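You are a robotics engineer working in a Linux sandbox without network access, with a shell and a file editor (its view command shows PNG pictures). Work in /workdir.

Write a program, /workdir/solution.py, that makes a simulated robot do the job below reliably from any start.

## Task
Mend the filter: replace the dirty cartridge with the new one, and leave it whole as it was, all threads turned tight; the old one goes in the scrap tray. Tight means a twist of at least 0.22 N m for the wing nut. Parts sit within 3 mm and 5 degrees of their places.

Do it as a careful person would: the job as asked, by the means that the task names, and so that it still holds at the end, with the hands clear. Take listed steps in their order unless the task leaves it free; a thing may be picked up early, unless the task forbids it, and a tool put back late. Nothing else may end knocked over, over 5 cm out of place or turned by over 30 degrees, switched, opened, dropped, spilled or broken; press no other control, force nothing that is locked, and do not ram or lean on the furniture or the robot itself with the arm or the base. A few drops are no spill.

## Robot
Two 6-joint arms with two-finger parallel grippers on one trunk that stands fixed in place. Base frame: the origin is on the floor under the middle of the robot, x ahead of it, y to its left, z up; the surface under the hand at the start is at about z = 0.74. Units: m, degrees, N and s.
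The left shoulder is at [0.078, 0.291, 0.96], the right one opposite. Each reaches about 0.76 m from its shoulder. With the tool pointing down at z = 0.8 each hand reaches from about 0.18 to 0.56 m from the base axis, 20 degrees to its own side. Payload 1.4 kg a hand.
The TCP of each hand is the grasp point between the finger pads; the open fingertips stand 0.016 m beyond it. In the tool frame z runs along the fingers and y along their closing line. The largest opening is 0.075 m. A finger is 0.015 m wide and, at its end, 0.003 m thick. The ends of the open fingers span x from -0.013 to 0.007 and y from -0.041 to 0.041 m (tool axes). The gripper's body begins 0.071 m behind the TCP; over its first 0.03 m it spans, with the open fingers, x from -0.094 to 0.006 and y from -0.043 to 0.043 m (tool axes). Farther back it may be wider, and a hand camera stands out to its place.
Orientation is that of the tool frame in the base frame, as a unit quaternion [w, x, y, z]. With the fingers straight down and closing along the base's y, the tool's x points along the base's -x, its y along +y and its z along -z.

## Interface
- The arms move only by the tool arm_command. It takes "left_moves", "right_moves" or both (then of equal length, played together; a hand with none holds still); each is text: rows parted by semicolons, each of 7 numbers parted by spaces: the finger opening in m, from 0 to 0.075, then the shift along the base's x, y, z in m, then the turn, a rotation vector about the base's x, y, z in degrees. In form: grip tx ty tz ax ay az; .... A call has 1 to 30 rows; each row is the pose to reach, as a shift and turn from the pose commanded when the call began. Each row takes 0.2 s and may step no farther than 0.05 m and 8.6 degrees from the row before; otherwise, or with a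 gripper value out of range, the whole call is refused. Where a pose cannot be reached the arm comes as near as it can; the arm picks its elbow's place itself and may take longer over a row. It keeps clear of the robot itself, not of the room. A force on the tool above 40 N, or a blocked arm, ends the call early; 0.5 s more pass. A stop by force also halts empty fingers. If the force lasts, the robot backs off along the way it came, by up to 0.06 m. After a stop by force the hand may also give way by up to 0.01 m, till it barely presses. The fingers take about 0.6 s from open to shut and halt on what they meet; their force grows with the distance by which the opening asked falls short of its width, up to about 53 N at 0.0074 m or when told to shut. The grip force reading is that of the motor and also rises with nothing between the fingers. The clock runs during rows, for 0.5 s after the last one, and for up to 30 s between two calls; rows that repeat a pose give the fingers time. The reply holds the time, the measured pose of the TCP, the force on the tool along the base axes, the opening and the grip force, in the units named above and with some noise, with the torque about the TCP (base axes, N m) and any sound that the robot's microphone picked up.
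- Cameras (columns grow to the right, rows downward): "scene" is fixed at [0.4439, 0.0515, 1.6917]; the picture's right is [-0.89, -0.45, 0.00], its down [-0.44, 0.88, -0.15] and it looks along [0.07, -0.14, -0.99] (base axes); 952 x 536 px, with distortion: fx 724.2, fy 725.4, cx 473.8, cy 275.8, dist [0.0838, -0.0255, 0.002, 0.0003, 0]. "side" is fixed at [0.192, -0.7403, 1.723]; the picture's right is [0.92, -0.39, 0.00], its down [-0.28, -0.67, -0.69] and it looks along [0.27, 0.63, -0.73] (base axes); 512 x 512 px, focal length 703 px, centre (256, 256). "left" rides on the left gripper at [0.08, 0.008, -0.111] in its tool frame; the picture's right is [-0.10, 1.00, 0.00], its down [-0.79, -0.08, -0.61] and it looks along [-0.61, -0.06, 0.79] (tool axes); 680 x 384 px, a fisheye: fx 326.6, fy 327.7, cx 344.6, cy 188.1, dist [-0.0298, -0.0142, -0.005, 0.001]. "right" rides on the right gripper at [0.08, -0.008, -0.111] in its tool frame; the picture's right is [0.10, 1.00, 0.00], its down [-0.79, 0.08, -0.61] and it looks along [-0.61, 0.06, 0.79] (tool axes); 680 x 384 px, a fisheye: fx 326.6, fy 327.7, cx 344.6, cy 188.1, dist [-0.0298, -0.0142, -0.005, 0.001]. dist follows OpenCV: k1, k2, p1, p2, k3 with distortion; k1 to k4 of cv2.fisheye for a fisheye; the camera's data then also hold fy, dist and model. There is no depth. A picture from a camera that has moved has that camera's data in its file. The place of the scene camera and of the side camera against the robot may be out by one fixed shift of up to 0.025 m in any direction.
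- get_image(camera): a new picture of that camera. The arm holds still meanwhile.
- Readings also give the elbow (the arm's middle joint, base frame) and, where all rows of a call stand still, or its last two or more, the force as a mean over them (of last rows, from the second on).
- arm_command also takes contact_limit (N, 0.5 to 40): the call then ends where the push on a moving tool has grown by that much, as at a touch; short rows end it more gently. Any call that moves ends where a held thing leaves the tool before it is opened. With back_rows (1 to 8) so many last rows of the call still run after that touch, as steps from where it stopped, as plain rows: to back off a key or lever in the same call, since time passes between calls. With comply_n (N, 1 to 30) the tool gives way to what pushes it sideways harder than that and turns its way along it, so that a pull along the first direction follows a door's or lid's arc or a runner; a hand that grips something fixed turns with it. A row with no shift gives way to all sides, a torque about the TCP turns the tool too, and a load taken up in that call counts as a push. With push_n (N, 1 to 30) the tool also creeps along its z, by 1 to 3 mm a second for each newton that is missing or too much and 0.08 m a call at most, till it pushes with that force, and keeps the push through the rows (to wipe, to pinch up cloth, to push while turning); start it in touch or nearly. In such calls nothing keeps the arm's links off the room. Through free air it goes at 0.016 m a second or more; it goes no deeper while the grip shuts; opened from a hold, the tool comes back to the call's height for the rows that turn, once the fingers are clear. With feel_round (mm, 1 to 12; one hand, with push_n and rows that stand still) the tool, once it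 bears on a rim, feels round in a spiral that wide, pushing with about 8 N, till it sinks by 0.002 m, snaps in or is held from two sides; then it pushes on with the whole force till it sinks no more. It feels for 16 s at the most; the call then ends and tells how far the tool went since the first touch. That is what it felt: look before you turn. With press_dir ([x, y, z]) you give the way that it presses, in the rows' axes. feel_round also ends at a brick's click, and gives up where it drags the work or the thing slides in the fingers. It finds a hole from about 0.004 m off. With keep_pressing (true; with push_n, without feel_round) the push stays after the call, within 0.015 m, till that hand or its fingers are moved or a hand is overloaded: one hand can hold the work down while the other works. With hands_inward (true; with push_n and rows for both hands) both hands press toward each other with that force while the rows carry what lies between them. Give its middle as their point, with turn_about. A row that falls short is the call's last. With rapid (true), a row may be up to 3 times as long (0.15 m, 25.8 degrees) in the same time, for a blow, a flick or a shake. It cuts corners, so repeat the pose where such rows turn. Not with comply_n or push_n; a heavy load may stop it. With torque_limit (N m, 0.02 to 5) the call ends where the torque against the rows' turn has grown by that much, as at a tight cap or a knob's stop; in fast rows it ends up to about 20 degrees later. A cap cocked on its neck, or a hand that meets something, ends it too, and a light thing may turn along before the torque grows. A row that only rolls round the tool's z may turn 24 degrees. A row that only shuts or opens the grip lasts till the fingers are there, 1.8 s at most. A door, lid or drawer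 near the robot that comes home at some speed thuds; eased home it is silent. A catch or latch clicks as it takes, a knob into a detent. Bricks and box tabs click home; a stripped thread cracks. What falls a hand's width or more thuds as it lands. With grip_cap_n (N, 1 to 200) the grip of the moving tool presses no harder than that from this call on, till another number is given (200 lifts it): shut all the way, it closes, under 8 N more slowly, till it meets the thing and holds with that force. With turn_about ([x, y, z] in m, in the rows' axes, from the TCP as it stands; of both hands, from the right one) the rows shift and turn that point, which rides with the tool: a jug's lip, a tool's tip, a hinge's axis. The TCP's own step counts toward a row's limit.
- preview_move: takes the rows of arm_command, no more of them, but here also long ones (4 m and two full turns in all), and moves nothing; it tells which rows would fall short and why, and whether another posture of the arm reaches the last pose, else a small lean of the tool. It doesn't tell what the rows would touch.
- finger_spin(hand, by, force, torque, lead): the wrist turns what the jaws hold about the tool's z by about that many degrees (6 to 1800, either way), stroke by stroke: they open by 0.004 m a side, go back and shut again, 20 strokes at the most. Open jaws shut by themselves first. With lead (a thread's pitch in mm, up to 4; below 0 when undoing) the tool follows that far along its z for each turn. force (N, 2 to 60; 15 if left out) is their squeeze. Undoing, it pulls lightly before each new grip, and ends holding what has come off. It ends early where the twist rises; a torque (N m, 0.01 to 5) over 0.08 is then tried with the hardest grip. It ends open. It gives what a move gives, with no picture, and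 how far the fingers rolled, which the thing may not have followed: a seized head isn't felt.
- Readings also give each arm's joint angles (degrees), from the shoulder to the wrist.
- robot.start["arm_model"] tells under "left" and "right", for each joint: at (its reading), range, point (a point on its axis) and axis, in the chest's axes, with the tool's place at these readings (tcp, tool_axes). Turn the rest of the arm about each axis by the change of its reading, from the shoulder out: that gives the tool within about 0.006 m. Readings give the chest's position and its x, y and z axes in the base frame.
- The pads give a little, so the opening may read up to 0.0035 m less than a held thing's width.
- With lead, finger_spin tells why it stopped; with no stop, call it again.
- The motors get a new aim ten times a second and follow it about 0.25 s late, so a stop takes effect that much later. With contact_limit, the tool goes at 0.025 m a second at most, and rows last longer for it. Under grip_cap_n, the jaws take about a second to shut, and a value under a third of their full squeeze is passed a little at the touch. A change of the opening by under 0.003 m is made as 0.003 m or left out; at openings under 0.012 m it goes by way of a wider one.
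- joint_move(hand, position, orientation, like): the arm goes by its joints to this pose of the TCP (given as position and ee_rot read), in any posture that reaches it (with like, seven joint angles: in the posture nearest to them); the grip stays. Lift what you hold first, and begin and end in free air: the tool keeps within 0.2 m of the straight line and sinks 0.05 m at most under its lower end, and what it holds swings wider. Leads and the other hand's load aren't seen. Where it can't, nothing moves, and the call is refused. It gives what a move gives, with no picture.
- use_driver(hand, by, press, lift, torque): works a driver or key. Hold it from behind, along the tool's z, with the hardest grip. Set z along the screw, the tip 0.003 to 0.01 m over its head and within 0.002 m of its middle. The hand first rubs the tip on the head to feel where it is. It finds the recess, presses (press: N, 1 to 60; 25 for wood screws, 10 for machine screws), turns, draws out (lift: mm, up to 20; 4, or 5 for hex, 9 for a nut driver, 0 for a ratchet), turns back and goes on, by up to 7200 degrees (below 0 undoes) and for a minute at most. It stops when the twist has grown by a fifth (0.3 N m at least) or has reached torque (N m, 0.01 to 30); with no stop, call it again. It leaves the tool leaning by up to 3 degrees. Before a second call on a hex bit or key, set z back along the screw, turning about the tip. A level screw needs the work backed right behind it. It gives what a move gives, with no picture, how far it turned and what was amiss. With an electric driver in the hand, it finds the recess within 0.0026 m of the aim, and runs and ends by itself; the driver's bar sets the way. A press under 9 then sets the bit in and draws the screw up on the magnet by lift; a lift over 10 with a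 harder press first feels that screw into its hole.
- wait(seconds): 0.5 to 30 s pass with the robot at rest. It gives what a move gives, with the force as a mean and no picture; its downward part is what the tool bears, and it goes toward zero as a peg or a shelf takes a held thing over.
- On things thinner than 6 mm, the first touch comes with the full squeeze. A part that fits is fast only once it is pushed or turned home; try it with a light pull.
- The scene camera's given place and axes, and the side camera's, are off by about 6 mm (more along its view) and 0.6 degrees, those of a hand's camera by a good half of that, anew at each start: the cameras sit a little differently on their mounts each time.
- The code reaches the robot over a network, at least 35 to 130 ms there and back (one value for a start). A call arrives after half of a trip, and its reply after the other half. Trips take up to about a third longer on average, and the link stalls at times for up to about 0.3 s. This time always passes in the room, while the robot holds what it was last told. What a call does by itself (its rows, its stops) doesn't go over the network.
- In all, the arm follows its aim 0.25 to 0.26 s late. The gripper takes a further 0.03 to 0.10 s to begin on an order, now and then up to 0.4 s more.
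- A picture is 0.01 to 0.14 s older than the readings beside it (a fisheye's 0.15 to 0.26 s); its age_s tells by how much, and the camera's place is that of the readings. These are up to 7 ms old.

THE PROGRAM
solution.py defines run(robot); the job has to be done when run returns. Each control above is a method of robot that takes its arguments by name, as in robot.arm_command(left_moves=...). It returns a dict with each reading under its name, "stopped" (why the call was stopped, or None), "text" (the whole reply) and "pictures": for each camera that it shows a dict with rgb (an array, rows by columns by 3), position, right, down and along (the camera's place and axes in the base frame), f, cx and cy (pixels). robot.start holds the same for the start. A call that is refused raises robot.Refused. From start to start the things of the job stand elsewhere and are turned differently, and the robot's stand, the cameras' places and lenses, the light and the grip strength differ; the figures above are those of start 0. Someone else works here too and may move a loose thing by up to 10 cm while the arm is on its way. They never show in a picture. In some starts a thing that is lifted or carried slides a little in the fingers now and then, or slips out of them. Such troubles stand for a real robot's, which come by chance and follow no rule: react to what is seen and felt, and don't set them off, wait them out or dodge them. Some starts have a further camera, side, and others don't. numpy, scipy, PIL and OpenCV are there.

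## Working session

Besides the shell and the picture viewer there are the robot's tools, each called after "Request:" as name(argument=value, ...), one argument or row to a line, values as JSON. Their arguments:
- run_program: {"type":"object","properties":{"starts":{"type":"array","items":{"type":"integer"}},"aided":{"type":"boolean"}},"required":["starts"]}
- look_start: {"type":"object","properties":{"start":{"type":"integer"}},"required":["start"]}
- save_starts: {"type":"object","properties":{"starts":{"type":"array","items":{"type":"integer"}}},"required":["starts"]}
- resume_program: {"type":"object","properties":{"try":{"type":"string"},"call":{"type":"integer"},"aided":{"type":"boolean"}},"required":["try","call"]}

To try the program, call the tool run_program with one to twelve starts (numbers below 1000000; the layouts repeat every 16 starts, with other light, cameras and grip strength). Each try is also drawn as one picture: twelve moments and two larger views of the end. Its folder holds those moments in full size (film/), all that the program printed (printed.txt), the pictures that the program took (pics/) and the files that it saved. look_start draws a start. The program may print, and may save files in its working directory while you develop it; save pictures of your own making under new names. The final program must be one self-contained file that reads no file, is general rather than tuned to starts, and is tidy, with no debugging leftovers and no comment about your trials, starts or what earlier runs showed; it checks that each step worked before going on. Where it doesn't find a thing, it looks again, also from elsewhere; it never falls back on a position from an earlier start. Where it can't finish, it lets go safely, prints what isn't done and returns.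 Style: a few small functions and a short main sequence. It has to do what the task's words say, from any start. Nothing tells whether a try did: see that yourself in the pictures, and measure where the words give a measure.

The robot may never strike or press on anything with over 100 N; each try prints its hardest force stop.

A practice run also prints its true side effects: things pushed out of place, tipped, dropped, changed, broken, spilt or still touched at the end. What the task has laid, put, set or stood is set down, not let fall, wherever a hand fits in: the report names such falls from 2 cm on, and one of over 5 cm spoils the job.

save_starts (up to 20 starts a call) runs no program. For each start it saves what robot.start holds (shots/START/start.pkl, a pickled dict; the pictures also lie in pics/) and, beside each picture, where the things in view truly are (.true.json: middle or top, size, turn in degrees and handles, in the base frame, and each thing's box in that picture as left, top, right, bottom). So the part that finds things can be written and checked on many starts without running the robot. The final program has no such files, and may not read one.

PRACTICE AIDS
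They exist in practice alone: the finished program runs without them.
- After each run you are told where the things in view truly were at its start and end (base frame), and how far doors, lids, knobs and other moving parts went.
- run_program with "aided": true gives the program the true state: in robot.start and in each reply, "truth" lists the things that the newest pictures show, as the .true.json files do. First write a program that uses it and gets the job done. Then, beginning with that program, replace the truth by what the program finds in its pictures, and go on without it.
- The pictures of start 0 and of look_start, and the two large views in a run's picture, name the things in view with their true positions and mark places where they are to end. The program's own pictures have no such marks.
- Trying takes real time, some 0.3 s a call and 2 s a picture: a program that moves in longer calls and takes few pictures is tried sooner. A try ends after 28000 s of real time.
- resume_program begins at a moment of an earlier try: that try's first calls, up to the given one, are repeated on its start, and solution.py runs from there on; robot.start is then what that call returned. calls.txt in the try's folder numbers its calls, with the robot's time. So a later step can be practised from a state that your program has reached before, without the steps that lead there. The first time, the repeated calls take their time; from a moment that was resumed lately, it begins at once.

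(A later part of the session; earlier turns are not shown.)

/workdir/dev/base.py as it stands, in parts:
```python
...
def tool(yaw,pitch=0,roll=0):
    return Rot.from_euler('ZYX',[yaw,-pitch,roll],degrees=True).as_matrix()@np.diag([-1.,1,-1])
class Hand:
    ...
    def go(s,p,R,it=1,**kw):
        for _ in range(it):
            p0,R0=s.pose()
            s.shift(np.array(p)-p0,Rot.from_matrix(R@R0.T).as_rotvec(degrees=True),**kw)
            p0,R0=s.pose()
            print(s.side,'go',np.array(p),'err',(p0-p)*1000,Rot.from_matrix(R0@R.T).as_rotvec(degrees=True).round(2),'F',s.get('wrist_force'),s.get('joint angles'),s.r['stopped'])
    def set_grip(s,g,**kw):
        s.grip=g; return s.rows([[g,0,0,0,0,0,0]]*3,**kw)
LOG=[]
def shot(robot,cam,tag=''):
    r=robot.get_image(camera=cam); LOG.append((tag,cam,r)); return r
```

```bash
cd /workdir; ls -R runs/002_start0 | head -50; head -c 5000 runs/002_start0/printed.txt; head -5 runs/002_start0/calls.txt
```

```text
runs/002_start0:
calls.txt
film
film.png
log.pkl
pics
printed.txt
solution.py

runs/002_start0/film:
00_0s.png
01_8s.png
02_14s.png
03_25s.png
04_30s.png
05_40s.png
06_45s.png
07_56s.png
08_61s.png
09_72s.png
10_77s.png
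11_79s.png

runs/002_start0/pics:
000_left.json
000_left.png
000_right.json
000_right.png
000_scene.json
000_scene.png
000_side.json
000_side.png
002_scene.json
002_scene.png
006_left.json
006_left.png
011_left.json
011_left.png
016_left.json
016_left.png
020_left.json
020_left.png
081_left.json
081_left.png
086_right.json
086_right.png
090_right.json
090_right.png
091_scene.json
091_scene.png
['Refused', '__class__', '__delattr__', '__dict__', '__dir__', '__doc__', '__eq__', '__firstlineno__', '__format__', '__ge__', '__getattr__', '__getattribute__', '__getstate__', '__gt__', '__hash__', '__init__', '__init_subclass__', '__le__', '__lt__', '__module__', '__ne__', '__new__', '__reduce__', '__reduce_ex__', '__repr__', '__setattr__', '__sizeof__', '__static_attributes__', '__str__', '__subclasshook__', '__weakref__', '_answer', '_n', 'start']
right go [ 0.35 -0.22  0.98] err [ 2.4  2.7 -1.7] [-0.29  0.06 -0.24] F [ 1.5 -0.1  1.6] [ 14.8  -1.3   0.  105.9  56.9  82.5 -21.8] None
clock: 2.4
left_position: [0.3008, 0.1525, 1.0265]
left_ee_rot: [0.011, 0.002, 1.0, -0.004]
left_wrist_force: [0.9, -0.7, -0.8]
left_torque: [0.01, 0.03, -0.01]
left_opening: 0.0751
left_finger_force: 0.0
left_joint angles: [27.5, 10.3, 0.0, 82.5, 85.8, 90.2, 27.3]
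left_elbow: [0.12, 0.2692, 1.2199]
right_position: [0.3524, -0.2173, 0.9783]
right_ee_rot: [0.163, -0.319, 0.932, 0.054]
right_wrist_force: [1.5, -0.1, 1.6]
right_torque: [-0.02, 0.02, -0.05]
right_opening: 0.0751
right_finger_force: 0.0
right_joint angles: [14.8, -1.3, 0.0, 105.9, 56.9, 82.5, -21.8]
right_elbow: [0.0739, -0.2962, 1.224]
right joints allow a turn about the tool's z of: [150.0, -100.0]
chest position: [-0.0, -0.0, 0.96]
chest axes: [[1.0, 0.0, 0.0], [0.0, 1.0, 0.0], [0.0, 0.0, 1.0]]
dict_keys(['stopped', 'text', 'clock', 'left_position', 'left_ee_rot', 'left_wrist_force', 'left_torque', 'left_opening', 'left_finger_force', 'left_joint angles', 'left_elbow', 'right_position', 'right_ee_rot', 'right_wrist_force', 'right_torque', 'right_opening', 'right_finger_force', 'right_joint angles', 'right_elbow', "right joints allow a turn about the tool's z of", 'chest position', 'chest axes', 'truth', 'pictures']) dict_keys([])
taken
dict_keys(['stopped', 'text', 'taken', 'truth', 'pictures'])
[{'name': 'new cartridge', 'centre': [0.562, 0.168, 0.762], 'size': [0.047, 0.047, 0.044], 'yaw': -121.0, 'tilt': 0, 'foot_top_z': [0.74, 0.784]}, {'name': 'finned filter cover', 'centre': [0.5, 0.05, 0.81], 'size': [0.065, 0.065, 0.081], 'yaw': -90.0, 'tilt': 0, 'foot_top_z': [0.77, 0.851]}, {'name': 'wing nut', 'centre': [0.5, 0.05, 0.861], 'size': [0.04, 0.019, 0.02], 'yaw': -90.0, 'tilt': 0, 'foot_top_z': [0.851, 0.871]}, {'name': 'scrap', 'top': [0.55, -0.18, 0.744], 'size': [0.144, 0.114], 'yaw': -90.0}, {'name': 'front sprocket', 'centre': [0.28, 0.17, 0.748], 'size': [0.063, 0.062, 0.016], 'yaw': -78.0, 'tilt': 0, 'foot_top_z': [0.74, 0.756]}, {'name': 'scrap tray', 'centre': [0.55, -0.18, 0.756], 'size': [0.15, 0.12, 0.032], 'yaw': -90.0, 'tilt': 0, 'foot_top_z': [0.74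, 0.772]}, {'name': 'smallest silver gear', 'centre': [0.34, 0.29, 0.749], 'size': [0.04, 0.039, 0.018], 'yaw': -94.0, 'tilt': 0, 'foot_top_z': [0.74, 0.758]}]
left go [0.4307 0.09   0.95  ] err [0.282 0.2   3.9  ] [ 0.04 -0.47  0.3 ] F [-1.   0.7  0.7] [29.5 15.9  0.  94.8 38.9 90.1 -0.3] None
left go [0.4307 0.09   0.95  ] err [-0.818  0.4   -1.9  ] [-0.01  0.49  0.08] F [-0.8  1.2 -1. ] [29.4 16.5  0.  95.2 38.8 89.5 -0.4] None
left go [0.4307 0.09   0.95  ] err [-0.418 -0.5   -1.4  ] [ 0.11  0.2  -0.23] F [0.8 0.1 0.8] [29.5 16.4  0.  95.1 38.6 89.6 -0.6] None
left go [0.5  0.05 0.93] err [ 1.9 -0.5  3. ] [-0.45 -0.63 -0.31] F [-4.5  2.5 -1.5] [29.4 34.9  0.  72.2 42.1 89.5 -0.7] None
left go [0.5  0.05 0.93] err [ 1.2 -1.1 -0.3] [-0.17 -0.07  0.09] F [-1.   1.9  0.3] [29.6 35.4  0.  71.9 42.5 89.8 -0.3] None
left go [0.5  0.05 0.93] err [-0.8  1.1 -3.6] [0.06 0.36 0.11] F [-2.8  1.2 -1.4] [29.5 35.4  0.  72.4 42.6 89.8 -0.3] None
left go [0.448 0.08  0.86 ] err [-2.1385 -0.6    -2.    ] [0.44 0.89 0.19] F [ 4.8 -2.7  0. ] [ 29.7  26.5   0.  102.3  22.1  89.9  -0.1] None
left go [0.448 0.08  0.86 ] err [ 0.0615  0.     -0.1   ] [ 0.2  -0.32 -0.17] F [ 1.3 -1.7  0.1] [ 29.7  25.9   0.  103.2  20.8  90.   -0.6] None
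left go [0.448 0.08  0.86 ] err [ 0.0615  0.3    -0.2   ] [ 0.07 -0.28 -0.09] F [ 1.1 -1.7 -1. ] [ 29.5  25.9   0.  103.2  20.8  89.9  -0.6] None
left go [0.448 0.08  0.82 ] err [2.0615 0.1    5.4   ] [-0.37 -0.53 -0.08] F [ 4.1 -1.9  0.4] [ 29.3  29.5   0.  106.6  13.2  89.6  -0.5] None
left go [0.448 0.08  0.82 ] err [ 0.0615  0.6    -0.6   ] [-0.17 -0.07  0.09] F [ 0.  -0.2  1.2] [ 29.4  30.1   0.  107.1  12.6  89.6  -0.5] None
left go [0.448 0.08  0.82 ] err [-1.2385  0.9    -1.4   ] [ 0.15  0.45 -0.11] F [-2.1  1.3  0. ] [ 29.4  30.3   0.  106.8  13.3  89.6  -0.5] None
0 1
[[ 0.9  1.9  3.1  3.   3.8  4.9  5.5  6.4]
 [-0.8 -0.4 -0.6 -0.6 -0.1 -0.9 -1.  -0.7]
 [ 0.2  0.7  0.8  0.4  1.   0.2  0.7  0.5]]
[-2.2  1.   0.9]
0 -1
[[-0.1 -0.1 -0.1 -1.2 -3.5 -4.1 -5.8 -7. ]
 [-0.3 -0.3 -0.8  0.   0.1  0.4  0.5  1.2]
 [ 0.1  0.1  0.1 -0.7 -3.  -3.7 -3.9 -3.2]]
[ 2.3 -1.1  0.2]
1 1
[[-1.4 -0.7 -0.6 -0.4 -0.3 -1.  -0.6 -0.6]
 [ 0.7  1.5  1.7  2.2  2.7  3.7  4.8  5.9]
 [ 0.4  0.   0.1  0.2  0.  -0.2 -0.3 -0.4]]
[ 2.1 -1.8 -0.6]
1 -1
[[-0.1  0.1 -0.4 -0.5 -0.3 -0.2 -0.1  0. ]
 [-0.1 -0.7 -1.1 2.4 s arm_command
2 2.5 s get_image
3 4.8 s arm_command
4 5.8 s arm_command
5 6.8 s arm_command
```

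```bash
cd /workdir; cat > dev/mont.py <<'E'
import sys,cv2,numpy as np,os
# mont.py out ncols scale [crop x0,y0,x1,y1 | -] files...
out,nc,sc,crop=sys.argv[1],int(sys.argv[2]),float(sys.argv[3]),sys.argv[4]
ims=[]
for f in sys.argv[5:]:
    im=cv2.imread(f)
    if crop!='-':
        x0,y0,x1,y1=map(int,crop.split(',')); im=im[y0:y1,x0:x1]
    im=cv2.resize(im,None,fx=sc,fy=sc,interpolation=cv2.INTER_CUBIC if sc>1 else cv2.INTER_AREA)
    cv2.putText(im,os.path.basename(f)[:-4],(3,14),0,0.5,(0,255,255),1)
    ims.append(im)
h=max(i.shape[0] for i in ims); w=max(i.shape[1] for i in ims)
ims=[cv2.copyMakeBorder(i,0,h-i.shape[0],0,w-i.shape[1],0) for i in ims]
while len(ims)%nc: ims.append(np.zeros_like(ims[0]))
cv2.imwrite(out,np.vstack([np.hstack(ims[k:k+nc]) for k in range(0,len(ims),nc)]))
E
cd runs/002_start0/pics; python3 /workdir/dev/mont.py /tmp/a.png 2 1.1 - 006_left.png 011_left.png 016_left.png 020_left.png 086_right.png 090_right.png
```

```text
(no output)
```

View /tmp/a.png

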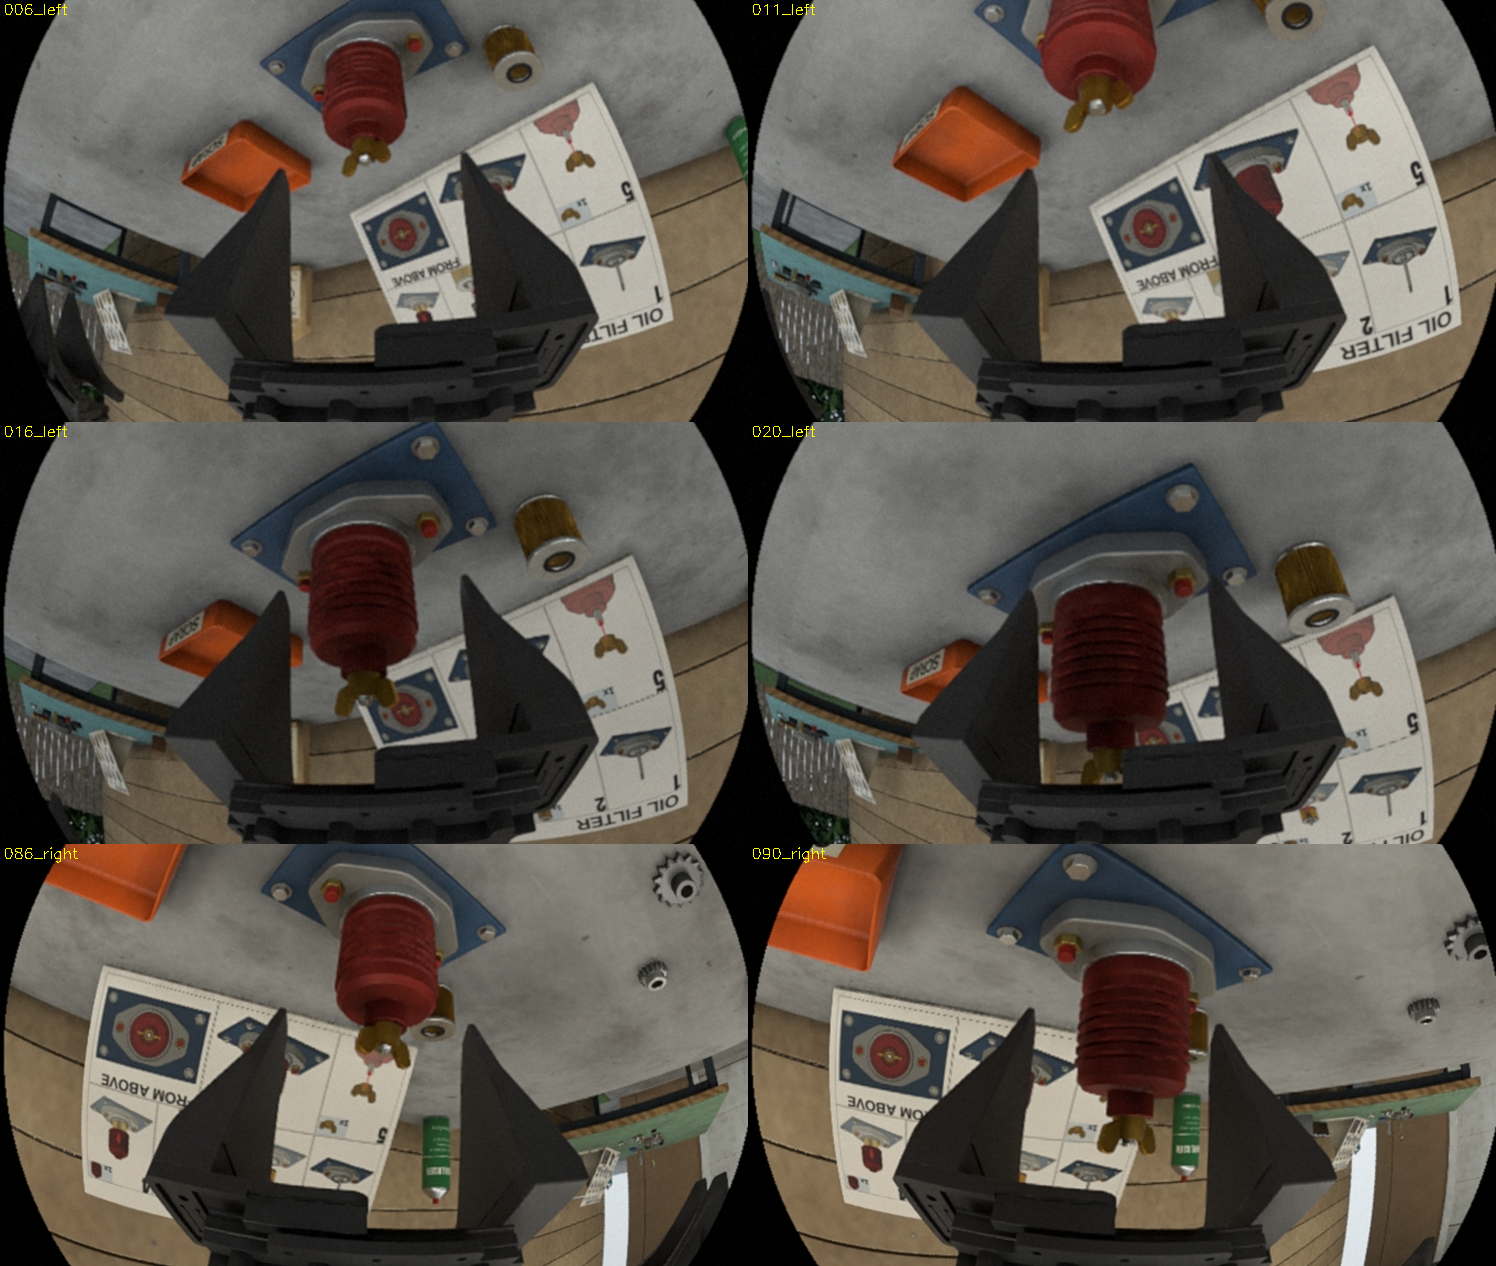

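```bash
cd /workdir/dev; cat > cam.py <<'E'
import numpy as np, cv2, json, pickle
from scipy.spatial.transform import Rotation as Rot
class View:
    def __init__(s,p):
        s.rgb=p['rgb']; s.pos=np.array(p['position'],float)
        s.R=Rot.from_matrix(np.array([p['right'],p['down'],p['along']]).T).as_matrix()
        s.f=np.array([p['f'],p.get('fy',p['f'])]); s.c=np.array([p['cx'],p['cy']])
        s.fish=p.get('model')=='fisheye'; s.k=np.array(p.get('dist',np.zeros(5)),float)
    def lens(s,c):
        x,y,z=np.moveaxis(c,-1,0); k=s.k
        if s.fish:
            r=np.hypot(x,y)+1e-12; t=np.arctan2(r,z); t2=t*t
            g=t*(1+t2*(k[0]+t2*(k[1]+t2*(k[2]+t2*k[3]))))/r
            u,v=x*g,y*g
        else:
            x,y=x/z,y/z; r2=x*x+y*y; g=1+r2*(k[0]+r2*(k[1]+r2*k[4]))
            u=x*g+2*k[2]*x*y+k[3]*(r2+2*x*x); v=y*g+k[2]*(r2+2*y*y)+2*k[3]*x*y
        return np.stack([u,v],-1)*s.f+s.c
    def project(s,P): return s.lens((np.asarray(P)-s.pos)@s.R)
    def ray(s,uv):
        uv=np.asarray(uv,float).reshape(-1,1,2); K=np.array([[s.f[0],0,s.c[0]],[0,s.f[1],s.c[1]],[0,0,1]])
        n=(cv2.fisheye.undistortPoints(uv,K,s.k) if s.fish else cv2.undistortPoints(uv,K,s.k)).reshape(-1,2)
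        d=np.c_[n,np.ones(len(n))]@s.R.T
        return d/np.linalg.norm(d,axis=1)[:,None]
    def sample(s,P):
        uv=s.project(P).astype(np.float32)
        return cv2.remap(s.rgb,uv[...,0],uv[...,1],cv2.INTER_CUBIC)
def load(png):
    p=json.load(open(png[:-4]+'.json')); p['rgb']=cv2.imread(png)[...,::-1].copy(); return View(p)
def grid(c,u,v,hu,hv,res):
    a=np.arange(-hu,hu+res/2,res); b=np.arange(-hv,hv+res/2,res)
    return np.array(c)+a[None,:,None]*np.array(u)+b[:,None,None]*np.array(v)
def save(f,rgb): cv2.imwrite(f,np.ascontiguousarray(rgb[...,::-1]))
E
python3 - <<'E'
from cam import *
ims=[]
for i in (0,2,9,11,15,8):
    v=load(f'../shots/{i}/pics/000_scene.png')
    ims.append(v.sample(grid([0.5,0.05,0.748],[0,-1,0],[-1,0,0],0.11,0.08,0.0005)))
save('/tmp/a.png',np.vstack([np.hstack(ims[:3]),np.hstack(ims[3:])]))
E
cd ../runs/002_start0/pics;  python3 /workdir/dev/mont.py /tmp/b.png 2 2.6 200,0,500,300 016_left.png 090_right.png
```

```text
(no output)
```

View /tmp/a.png

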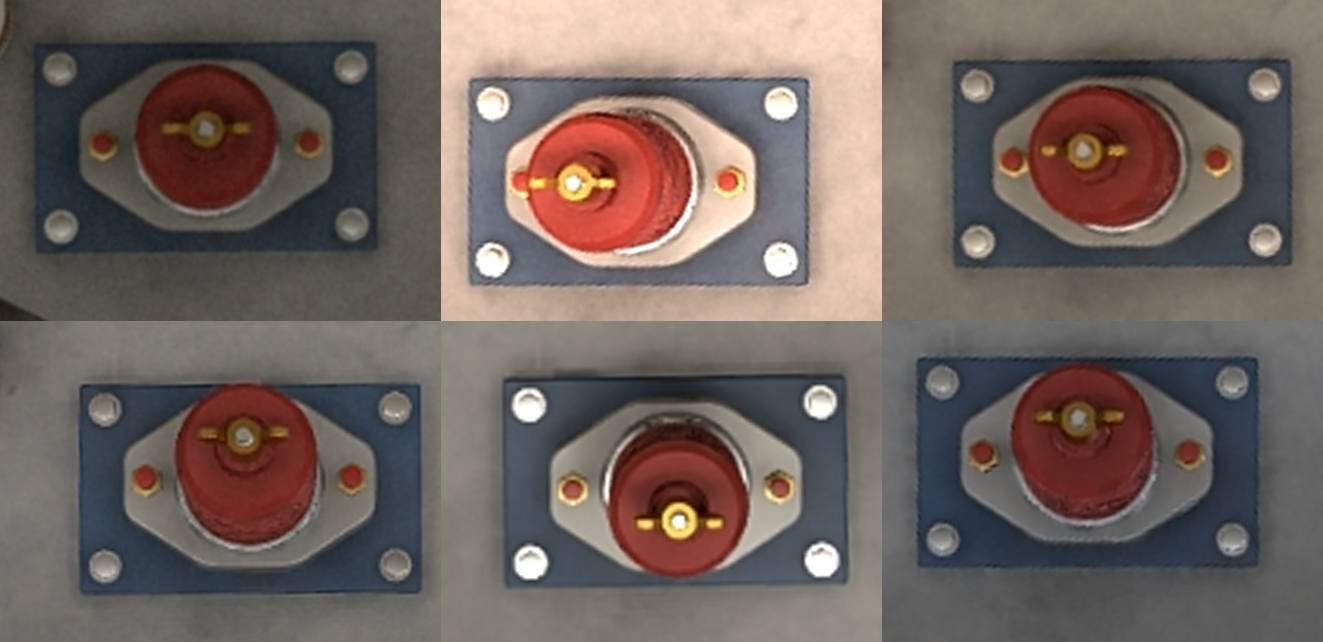

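View /tmp/b.png

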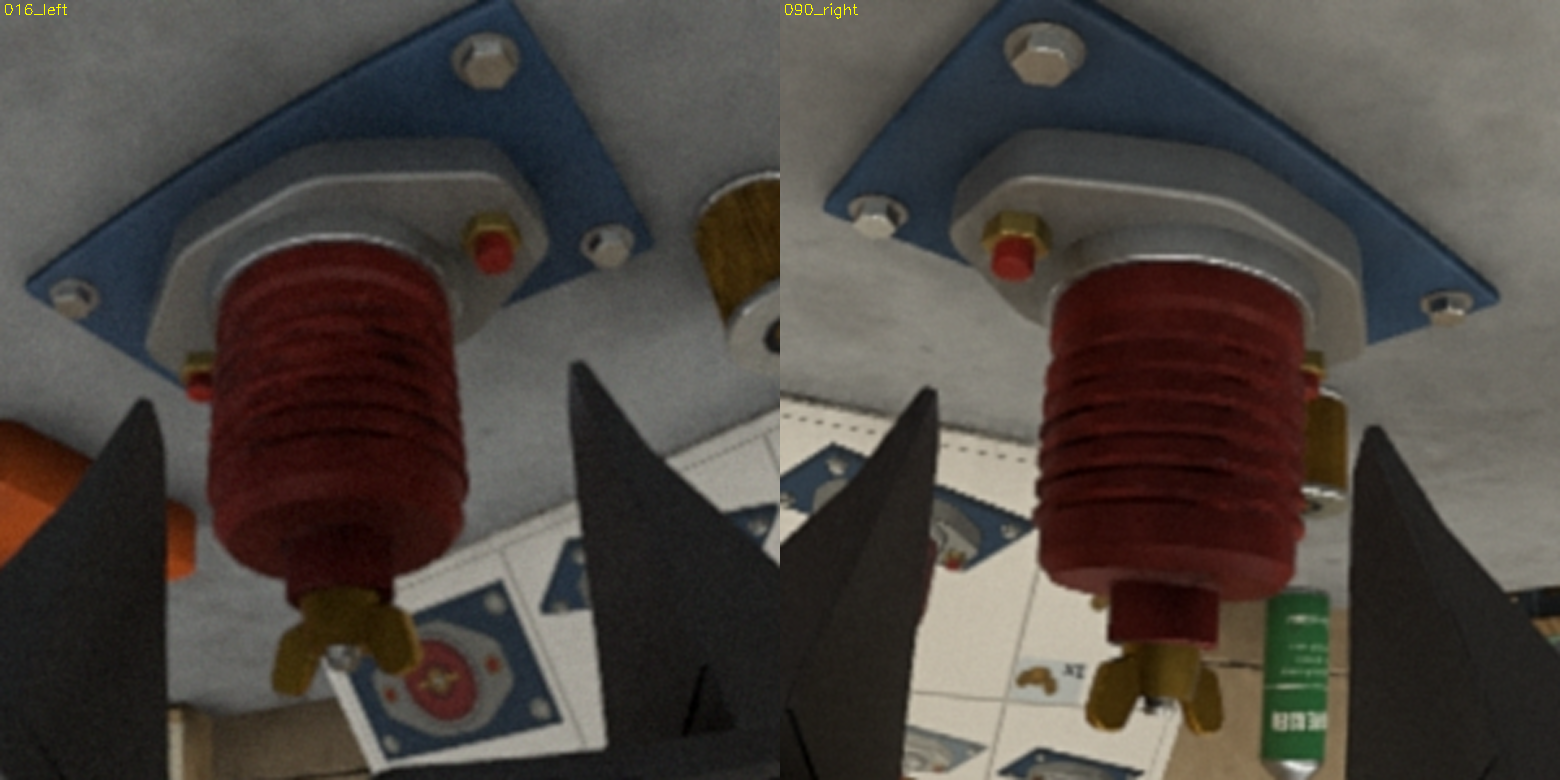

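```bash
cd /workdir; cat > solution.py <<'E'
import sys; sys.path.insert(0,'/workdir/dev')
from base import *
def run(robot):
    L=Hand(robot,'left'); R=Hand(robot,'right')
    F=np.array([0.5,0.05,0])
    def at(yaw,back,z): return F+np.array([-back*np.cos(np.radians(yaw)),-back*np.sin(np.radians(yaw)),z])
    def S(h,tag):
        r=shot(robot,h.side,tag); r['read']=h.r
    R.go([0.33,-0.25,0.98],tool(20,20))
    for back,z,yaw,pitch in [(0.10,0.93,-30,20),(0.08,0.88,-30,20),(0.08,0.88,-30,35),(0.08,0.82,-30,30),(0.08,0.86,-30,10),(0.0,0.91,-30,20),(0.02,0.91,-30,30),(0.08,0.90,-60,20),(0.08,0.9,0,20),(0.06,0.91,30,10)]:
        L.go(at(yaw,back,z),tool(yaw,pitch)); S(L,'a')
    L.go([0.47,0.06,0.92],tool(55,0)); S(L,'b')
    L.go([0.5,0.05,0.90],tool(70,0)); S(L,'b')
    L.go([0.5,0.05,0.90],tool(85,0)); S(L,'b')
    L.go([0.45,0.07,0.93],tool(40,0)); 
    L.go([0.42,0.09,0.94],tool(-30,0)); S(L,'c')
    L.go([0.45,0.07,0.93],tool(-110,0)); S(L,'b')
    L.go([0.5,0.05,0.90],tool(-130,0)); S(L,'b')
    L.go([0.5,0.05,0.90],tool(-145,0)); S(L,'b')
    L.go([0.44,0.09,0.94],tool(-100,0))
    L.go([0.33,0.22,0.98],tool(-20,10))
    for g in (0.06,0.045,0.03,0.015,0.0):
        L.set_grip(g); S(L,'g')
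    L.set_grip(0.075)
    for back,z,yaw,pitch in [(0.10,0.93,38,30),(0.08,0.86,38,30),(0.08,0.81,38,40),(0.0,0.91,38,35),(0.10,0.86,60,30)]:
        R.go(at(yaw,back,z),tool(yaw,pitch)); S(R,'a')
    pickle.dump(LOG,open('log.pkl','wb'))
E
```

```text
(no output)
```

Request:
run_program(
  starts=[0,1,2],
)

```text
start 0: the program ran to its end; ended at 58 s after 59 calls; force stops 0; side effects: none; picture: runs/003_start0/film.png
truly, at the start (base frame, m): new cartridge middle [0.562, 0.168, 0.762], turned -121.0 degrees; finned filter cover middle [0.5, 0.05, 0.81], turned -90.0 degrees; wing nut middle [0.5, 0.05, 0.861], turned -90.0 degrees; scrap top [0.55, -0.18, 0.744], turned -90.0 degrees; front sprocket middle [0.28, 0.17, 0.748], turned -78.0 degrees; smallest silver gear middle [0.34, 0.29, 0.749], turned -94.0 degrees; scrap tray middle [0.55, -0.18, 0.756], turned -90.0 degrees
truly, at the end (base frame, m): new cartridge middle [0.562, 0.168, 0.762], turned -121.0 degrees; finned filter cover middle [0.5, 0.05, 0.81], turned -90.0 degrees; wing nut middle [0.5, 0.05, 0.861], turned -90.0 degrees; scrap top [0.55, -0.18, 0.744], turned -90.0 degrees; scrap tray middle [0.55, -0.18, 0.756], turned -90.0 degrees; smallest silver gear middle [0.34, 0.29, 0.749], turned -94.0 degrees; front sprocket middle [0.28, 0.17, 0.748], turned -78.0 degrees; leaflet middle [0.798, 0.068, 0.873], turned -76.0 degrees
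9.7 31.6  0.  82.9 36.3 90.2 -0.1] None
left go [0.46   0.1193 0.9   ] err [-1.4   -1.582  1.3  ] [-0.54 -0.16  0.13] F [-0.3  0.2 -0.5] [ 23.2  30.8   0.   82.9  49.7  77.9 -35. ] None
left go [0.42 0.05 0.9 ] err [2.1 1.7 3.8] [-0.62 -0.04 -0.46] F [-2.2  1.3  0.3] [ 35.4  30.7   0.   82.5  49.9 100.8  33.4] None
left go [0.448 0.02  0.91 ] err [-1.1385 -0.4    -1.3   ] [ 0.62 -0.16 -0.52] F [-6.1  4.9 -2.7] [34.6 52.6  0.  43.5 79.8 99.5 63.6] None
left go [0.47 0.06 0.92] err [ 23.7 -12.6  -1.9] [-2.58 -5.47  0.08] F [-15.4   7.6  -6.3] [25.3 54.   0.  40.  80.  90.  80.3] None
left go [0.5  0.05 0.9 ] err [ 2.2 -4.9 17.2] [ -2.95  -5.99 -10.13] F [-2.3  1.  -1.8] [24.8 55.   0.  38.7 79.7 89.2 84.8] None
left go [0.5  0.05 0.9 ] err [-6.3  2.2 -9.1] [-2.82  2.39  0.13] F [ 0.3  0.2 -2.1] [ 23.8  54.6   0.   45.6  80.9  86.5 108.9] None
left go [0.45 0.07 0.93] err [ 30.7 -10.9 -29.7] [-0.5   2.05 35.04] F [-4.4  2.5 -4.2] [24.1 52.2  0.  47.6 81.3 88.3 99.1] None
left go [0.42 0.09 0.94] err [ 45.6 -23.3 -34.7] [ 0.94 -0.38 84.51] F [ 6.1 -2.1 -1.5] [24.8 51.2  0.  47.9 81.6 90.6 79.3] None
left go [0.45 0.07 0.93] err [ 16.3  -3.9 -19.9] [ -2.23  -1.75 153.05] F [-4.8  2.7 -2.8] [25.5 51.6  0.  45.8 81.2 91.6 68.5] None
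left go [0.5  0.05 0.9 ] err [-34.7  17.1   7. ] [ -3.37  -2.31 166.82] F [-7.9  4.2 -4.2] [25.9 52.4  0.  44.9 81.1 92.2 62.7] None
left go [0.5  0.05 0.9 ] err [-47.7  25.    3.3] [  -6.23    1.69 -121.33] F [ 4.7 -2.4  0.7] [ 23.7  41.6   0.   65.7  76.9  86.8 117.1] None
left go [0.44 0.09 0.94] err [ 12.3 -15.1 -36.9] [  -7.7    -0.99 -166.26] F [ 3.5 -1.9  0.7] [ 23.7  41.6   0.   65.7  76.9  86.9 117.1] None
left go [0.33 0.22 0.98] err [2.1 0.6 2.7] [0.19 0.66 0.71] F [ 1.5 -0.9  1.6] [16.4  3.4  0.  99.6 67.7 89.4 -2.9] None
right go [ 0.4212 -0.0116  0.93  ] err [ 0.0011 -4.4339  3.    ] [ 0.41 -0.13 -0.09] F [-7.4 -5.5 -3. ] [38.1 23.9  0.  88.6 37.2 89.8  0.2] None
right go [0.437  0.0007 0.86  ] err [-0.4591  2.2529  4.2   ] [ 0.15 -0.41  0.34] F [ 0.9 -0.4  1.1] [38.9 32.9  0.  91.3 25.4 90.4  0.4] None
right go [0.437  0.0007 0.81  ] err [0.3409 1.8529 0.9   ] [ 0.01 -0.04 -0.13] F [1.7 0.8 1.4] [ 38.9  33.5   0.  108.8  -2.2  90.7   0.8] None
right go [0.5  0.05 0.91] err [ 0.7 -1.9 -2.6] [-0.07  0.29 -0.07] F [-11.2  -7.4  -3.1] [38.3 45.6  0.  61.6 38.  90.1  0.5] None
right go [ 0.45   -0.0366  0.86  ] err [-3.      0.3025 -5.8   ] [-0.55  0.42 -0.12] F [5.3 3.7 1.2] [ 31.7  32.9   0.   92.9  27.9  76.6 -25. ] None

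start 1: the program ran to its end; ended at 60 s after 59 calls; force stops 0; side effects: none; picture: runs/003_start1/film.png
truly, at the start (base frame, m): new cartridge middle [0.54, 0.221, 0.762], turned -79.0 degrees; finned filter cover middle [0.5, 0.05, 0.81], turned -90.0 degrees; wing nut middle [0.5, 0.05, 0.861], turned -90.0 degrees; scrap top [0.55, -0.18, 0.744], turned -90.0 degrees; front sprocket middle [0.28, 0.17, 0.748], turned -78.0 degrees; smallest silver gear middle [0.34, 0.29, 0.749], turned -94.0 degrees; scrap tray middle [0.55, -0.18, 0.756], turned -90.0 degrees
truly, at the end (base frame, m): new cartridge middle [0.54, 0.221, 0.762], turned -79.0 degrees; finned filter cover middle [0.5, 0.05, 0.81], turned -90.0 degrees; wing nut middle [0.5, 0.05, 0.861], turned -90.0 degrees; scrap top [0.55, -0.18, 0.744], turned -90.0 degrees; scrap tray middle [0.55, -0.18, 0.756], turned -90.0 degrees; smallest silver gear middle [0.34, 0.29, 0.749], turned -94.0 degrees; front sprocket middle [0.28, 0.17, 0.748], turned -78.0 degrees; leaflet middle [0.779, -0.054, 0.873], turned -103.0 degrees
4.3 -1.6  0.9] [29.8 32.1  0.  81.9 37.  90.  -0.2] None
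left go [0.46   0.1193 0.9   ] err [-2.7    0.818  0.5  ] [-0.38 -0.14 -0.02] F [-1.8 -0.2 -0.7] [ 23.   30.4   0.   83.6  49.5  77.9 -35.2] None
left go [0.42 0.05 0.9 ] err [1.7 1.2 1.5] [-0.52 -0.28 -0.33] F [-1.7  2.3 -1. ] [ 35.6  30.7   0.   83.   49.3 101.2  33.6] None
left go [0.448 0.02  0.91 ] err [-0.7385 -3.3     1.2   ] [ 0.42  0.14 -0.52] F [ 5.8 -3.5 -0.2] [34.8 53.9  0.  40.5 81.6 99.3 63.8] None
left go [0.47 0.06 0.92] err [ 9.1 -3.1 -0.7] [-0.63 -2.01  0.03] F [-4.8  1.8 -1.6] [25.1 53.9  0.  39.8 84.3 90.3 80.1] None
left go [0.5  0.05 0.9 ] err [ 7.  -3.8  0.1] [-2.1  -2.59  0.12] F [ 8.9 -4.5  0.2] [24.4 59.3  0.  34.3 83.2 89.2 94.5] None
left go [0.5  0.05 0.9 ] err [-4.4  2.1 -5.8] [-0.64  2.06  0.06] F [-5.2  2.  -3.3] [ 24.4  56.6   0.   40.6  84.3  88.6 109.5] None
left go [0.45 0.07 0.93] err [-2.9  2.9  1.2] [ 2.11 -0.45  0.6 ] F [ 3.2 -1.2  0.7] [26.  48.6  0.  46.6 85.4 92.1 66.7] None
left go [0.42 0.09 0.94] err [-8.4  4.2  1.4] [ 2.41 -0.29  0.09] F [ 4.5 -1.9  1.1] [31.1 44.6  0.  51.7 84.7 92.2  1.2] None
left go [0.45 0.07 0.93] err [-0.9  0.9 -1.4] [ 0.27  0.61 -0.11] F [ 5.  -2.4  0.5] [ 35.8  47.2   0.   49.8  83.6  89.8 -74.3] None
left go [0.5  0.05 0.9 ] err [12.3 -9.1  1.2] [-2.97 -3.41 -0.15] F [ 2.9 -3.4 -1.4] [ 34.5  60.2   0.   32.2  83.1  89.6 -95.7] None
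left go [0.5  0.05 0.9 ] err [-0.8 -0.3 -1.8] [ 1.09 -0.02  0.17] F [ 3.1 -2.6 -0.4] [  34.6   57.     0.    39.1   84.6   90.9 -110.3] None
left go [0.44 0.09 0.94] err [-12.3   8.6   1.3] [ 0.15  3.56 -0.71] F [ 4.3 -2.8  1.9] [ 33.5  41.9   0.   56.   85.   88.2 -67.3] None
left go [0.33 0.22 0.98] err [ 1.  -1.4  1.2] [ 0.1  -0.27 -0.21] F [ 6.  -1.6  2.3] [ 17.    2.5   0.  100.8  66.5  89.6  -3.1] None
right go [ 0.4212 -0.0116  0.93  ] err [-2.4989 -0.2339 -0.9   ] [ 0.37 -0.18  0.16] F [-6.5 -6.1 -2.3] [38.8 24.1  0.  89.4 36.1 90.1  0.6] None
right go [0.437  0.0007 0.86  ] err [1.0409 0.3529 2.7   ] [ 0.39 -0.17  0.05] F [-1.   0.5 -0.2] [38.5 33.   0.  91.5 25.2 90.   0.5] None
right go [0.437  0.0007 0.81  ] err [3.5409 2.1529 1.3   ] [0.02 0.03 0.15] F [0.9 0.2 1.2] [ 38.6  33.8   0.  108.   -1.8  90.4   0.4] None
right go [0.5  0.05 0.91] err [-1.9 -2.3 -2.3] [-0.01 -0.11  0.18] F [-3.9 -3.3 -1.2] [38.5 44.6  0.  63.3 37.  90.3  0.3] None
right go [ 0.45   -0.0366  0.86  ] err [ 0.1     1.5025 -5.4   ] [-0.68  0.38 -0.51] F [4.  2.  0.2] [ 31.8  33.5   0.   91.8  28.3  76.9 -24.6] None

start 2: the program ran to its end; ended at 61 s after 59 calls; force stops 0; side effects: none; picture: runs/003_start2/film.png
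truly, at the start (base frame, m): new cartridge middle [0.437, 0.225, 0.762], turned -118.0 degrees; finned filter cover middle [0.5, 0.05, 0.81], turned -90.0 degrees; wing nut middle [0.5, 0.05, 0.861], turned -90.0 degrees; scrap top [0.55, -0.18, 0.744], turned -90.0 degrees; front sprocket middle [0.28, 0.17, 0.748], turned -78.0 degrees; smallest silver gear middle [0.34, 0.29, 0.749], turned -94.0 degrees; scrap tray middle [0.55, -0.18, 0.756], turned -90.0 degrees
truly, at the end (base frame, m): new cartridge middle [0.437, 0.225, 0.762], turned -118.0 degrees; finned filter cover middle [0.5, 0.05, 0.81], turned -90.0 degrees; wing nut middle [0.5, 0.05, 0.861], turned -90.0 degrees; scrap top [0.55, -0.18, 0.744], turned -90.0 degrees; scrap tray middle [0.55, -0.18, 0.756], turned -90.0 degrees; smallest silver gear middle [0.34, 0.29, 0.749], turned -94.0 degrees; front sprocket middle [0.28, 0.17, 0.748], turned -78.0 degrees; leaflet middle [0.805, 0.0, 0.873], turned -79.0 degrees
 ] [0.14 0.22 0.15] F [ 3.2 -1.7  0.7] [29.6 31.8  0.  82.8 35.7 89.9 -0.2] None
left go [0.46   0.1193 0.9   ] err [-3.8   -0.882 -1.6  ] [ 0.38  0.22 -0.05] F [-1.9 -0.1 -1.5] [ 23.5  31.    0.   83.2  49.9  78.5 -34.9] None
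left go [0.42 0.05 0.9 ] err [2.7 1.6 4. ] [-0.43 -0.62 -0.19] F [-1.9  2.2 -0.1] [ 35.6  30.5   0.   82.9  49.4 101.5  33.7] None
left go [0.448 0.02  0.91 ] err [-1.3385 -1.5     0.7   ] [ 0.32 -0.   -0.31] F [ 1.5 -0.4  0.3] [34.6 52.6  0.  43.  80.1 99.3 64. ] None
left go [0.47 0.06 0.92] err [ 1.3  0.8 -1.8] [ 0.1   0.05 -0.38] F [-2.9  1.8 -1.3] [25.  54.   0.  39.9 86.2 90.  79.6] None
left go [0.5  0.05 0.9 ] err [-2.1 -0.2  1. ] [-0.44 -0.17  0.21] F [ 3.9 -1.2  0.2] [24.7 60.8  0.  31.  87.9 89.6 94.9] None
left go [0.5  0.05 0.9 ] err [ 1.9  0.6 -4.3] [0.19 0.64 0.38] F [ 5.8 -2.8  0.7] [ 24.7  58.1   0.   37.3  85.3  89.9 110. ] None
left go [0.45 0.07 0.93] err [1.3 1.1 0.8] [0.03 0.25 0.86] F [ 3.9 -1.7  1.6] [25.2 49.8  0.  44.7 85.8 89.9 66. ] None
left go [0.42 0.09 0.94] err [-1.1 -1.2  0.5] [-0.16  0.28 -0.13] F [ 2.5  0.  -0.1] [30.3 46.7  0.  48.  85.5 89.7  0.2] None
left go [0.45 0.07 0.93] err [-0.6  0.7  0.3] [-0.05  0.67  0.05] F [-2.7  1.7 -1.3] [ 35.7  47.2   0.   49.4  83.9  89.7 -74.3] None
left go [0.5  0.05 0.9 ] err [-0.4 -1.9  3.2] [-0.53 -0.75 -0.56] F [ 7.4 -5.6  1.7] [ 34.8  60.7   0.   30.7  87.7  90.  -95.9] None
left go [0.5  0.05 0.9 ] err [-0.6 -0.8 -3.7] [0.26 0.32 0.17] F [ 4.  -3.6  1.4] [  34.4   56.7    0.    39.8   83.9   90.  -110.5] None
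left go [0.44 0.09 0.94] err [0.6 0.1 0.5] [ 0.18  0.15 -0.87] F [ 9.  -6.7  0.8] [ 34.2  43.1   0.   54.3  82.8  90.  -66.7] None
left go [0.33 0.22 0.98] err [1.2 0.9 2.1] [ 0.1  -0.04  0.23] F [-2.3 -0.9 -0.5] [ 16.5   2.6   0.  100.5  66.9  89.5  -3.3] None
right go [ 0.4212 -0.0116  0.93  ] err [-5.9989 -4.3339 -0.2   ] [0.   0.19 0.1 ] F [-3.5 -2.8 -0.9] [38.7 23.4  0.  90.  36.7 90.2  0.6] None
right go [0.437  0.0007 0.86  ] err [3.4409 4.8529 2.8   ] [ 0.28 -0.18 -0.01] F [0.  0.2 0.4] [38.8 34.   0.  89.8 25.9 90.3  0.7] None
right go [0.437  0.0007 0.81  ] err [3.1409 2.7529 1.4   ] [ 0.25 -0.39 -0.06] F [1.  0.8 1.6] [ 38.7  33.7   0.  108.5  -2.6  90.5   0.5] None
right go [0.5  0.05 0.91] err [-2.3 -2.7 -2.4] [-0.16 -0.01  0.12] F [-9.6 -7.7 -2.4] [38.5 44.8  0.  63.  37.4 90.4  0.2] None
right go [ 0.45   -0.0366  0.86  ] err [ 0.1    -0.2975 -4.3   ] [-0.53  0.44 -0.22] F [2.7 1.2 0.6] [ 31.5  33.3   0.   92.   28.5  76.5 -25.1] None
```

```bash
cd /workdir/dev; cat > track.py <<'E'
from cam import *
from scipy import ndimage as ndi
from scipy.spatial import ConvexHull
def balance(rgb):
    f=rgb.astype(np.float32); s=f.sum(2)+1
    ok=(s>150)&(f.max(2)<245)&(np.ptp(f,axis=2)/s<0.09)
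    g=np.median(f[ok]/s[ok][:,None],axis=0)
    return f/(3*g)
def feats(rgb):
    f=balance(rgb); r,g,b=np.moveaxis(f,-1,0); s=cv2.GaussianBlur(f.sum(2),(0,0),1)+15
    return f,dict(blue=np.clip(b-r,0,None),red=np.clip(r-g-1.0*np.clip(g-b,0,None),0,None),yellow=np.clip(g-b,0,None)),s
def box(hx,hy,z0,z1): return np.array([[a*hx,b*hy,z] for a in(-1,1) for b in(-1,1) for z in(z0,z1)])
def lathe(prof,c=(0,0),n=48):
    a=np.arange(n)*2*np.pi/n
    return np.array([[c[0]+r*np.cos(t),c[1]+r*np.sin(t),z] for r,z in prof for t in a])
def outline(v,V,step=3.0):
    c=(V-v.pos)@v.R; m=c.mean(0); m/=np.linalg.norm(m)
    a=np.cross(m,[0,1,0]); a/=np.linalg.norm(a); b=np.cross(m,a)
    q=np.c_[c@a,c@b]/(c@m)[:,None]
    h=ConvexHull(q).vertices; A=V[h]; B=np.roll(A,-1,0)
    l=np.linalg.norm(v.project(A)-v.project(B),axis=1); cum=np.r_[0,np.cumsum(l)]
    s=np.arange(step/2,cum[-1],step); i=np.searchsorted(cum,s)-1; t=((s-cum[i])/l[i])[:,None]
    P=A[i]*(1-t)+B[i]*t; uv=v.project(P)
    d=v.project(P+0.01*(B[i]-A[i]))-uv; n=np.c_[d[:,1],-d[:,0]]; n/=np.linalg.norm(n,axis=1)[:,None]
    if np.sum(n*(uv-uv.mean(0)))<0: n=-n
    return P,uv,n
def edges(img,uv,n,reach,sign=1,thr=4):
    t=np.arange(-reach-3,reach+3.01,0.5)
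    q=(uv[:,None]+t[None,:,None]*n[:,None]).astype(np.float32)
    p=cv2.remap(img,q[...,0],q[...,1],cv2.INTER_LINEAR,borderValue=np.nan)*sign
    g=-ndi.gaussian_filter1d(p,2,axis=1,order=1)*2
    g=np.nan_to_num(g); k=np.argmax(g[:,6:-6],1)+6; r=np.arange(len(k))
    a,b,c=g[r,k-1],g[r,k],g[r,k+1]
    ok=(b>thr)&(b>=a)&(b>=c)&np.isfinite(p).all(1)
    return t[k]+0.25*(a-c)/np.minimum(a-2*b+c,-1e-6),ok
def moved(v,x,c):
    import copy
    w=copy.copy(v); Q=Rot.from_rotvec(x[:3]).as_matrix(); w.R=Q@v.R; w.pos=c+Q@(v.pos-c)+x[3:6]; return w
E
python3 - <<'E'
from track import *
L=pickle.load(open('../runs/003_start2/log.pkl','rb'))
ims=[]
for k in (1,3,6,12):
    tag,cam,r=L[k]; v=View(r['pictures'][cam]); f,F,s=feats(v.rgb)
    o=v.rgb.copy()
    for V in (box(.052,.085,.74,.746),lathe([(.0325,.77),(.0325,.84)])):
        P,uv,n=outline(v,V+[0.5,0.05,0])
        for u in uv: cv2.circle(o,tuple(np.round(u).astype(int)),0,(0,255,0),1)
    m=np.clip(np.dstack([F['red']/s,F['yellow']/s,F['blue']/s])*700,0,255).astype(np.uint8)
    ims.append(np.hstack([o,m]))
save('/tmp/a.png',np.vstack(ims))
E
```

```text
(no output)
```

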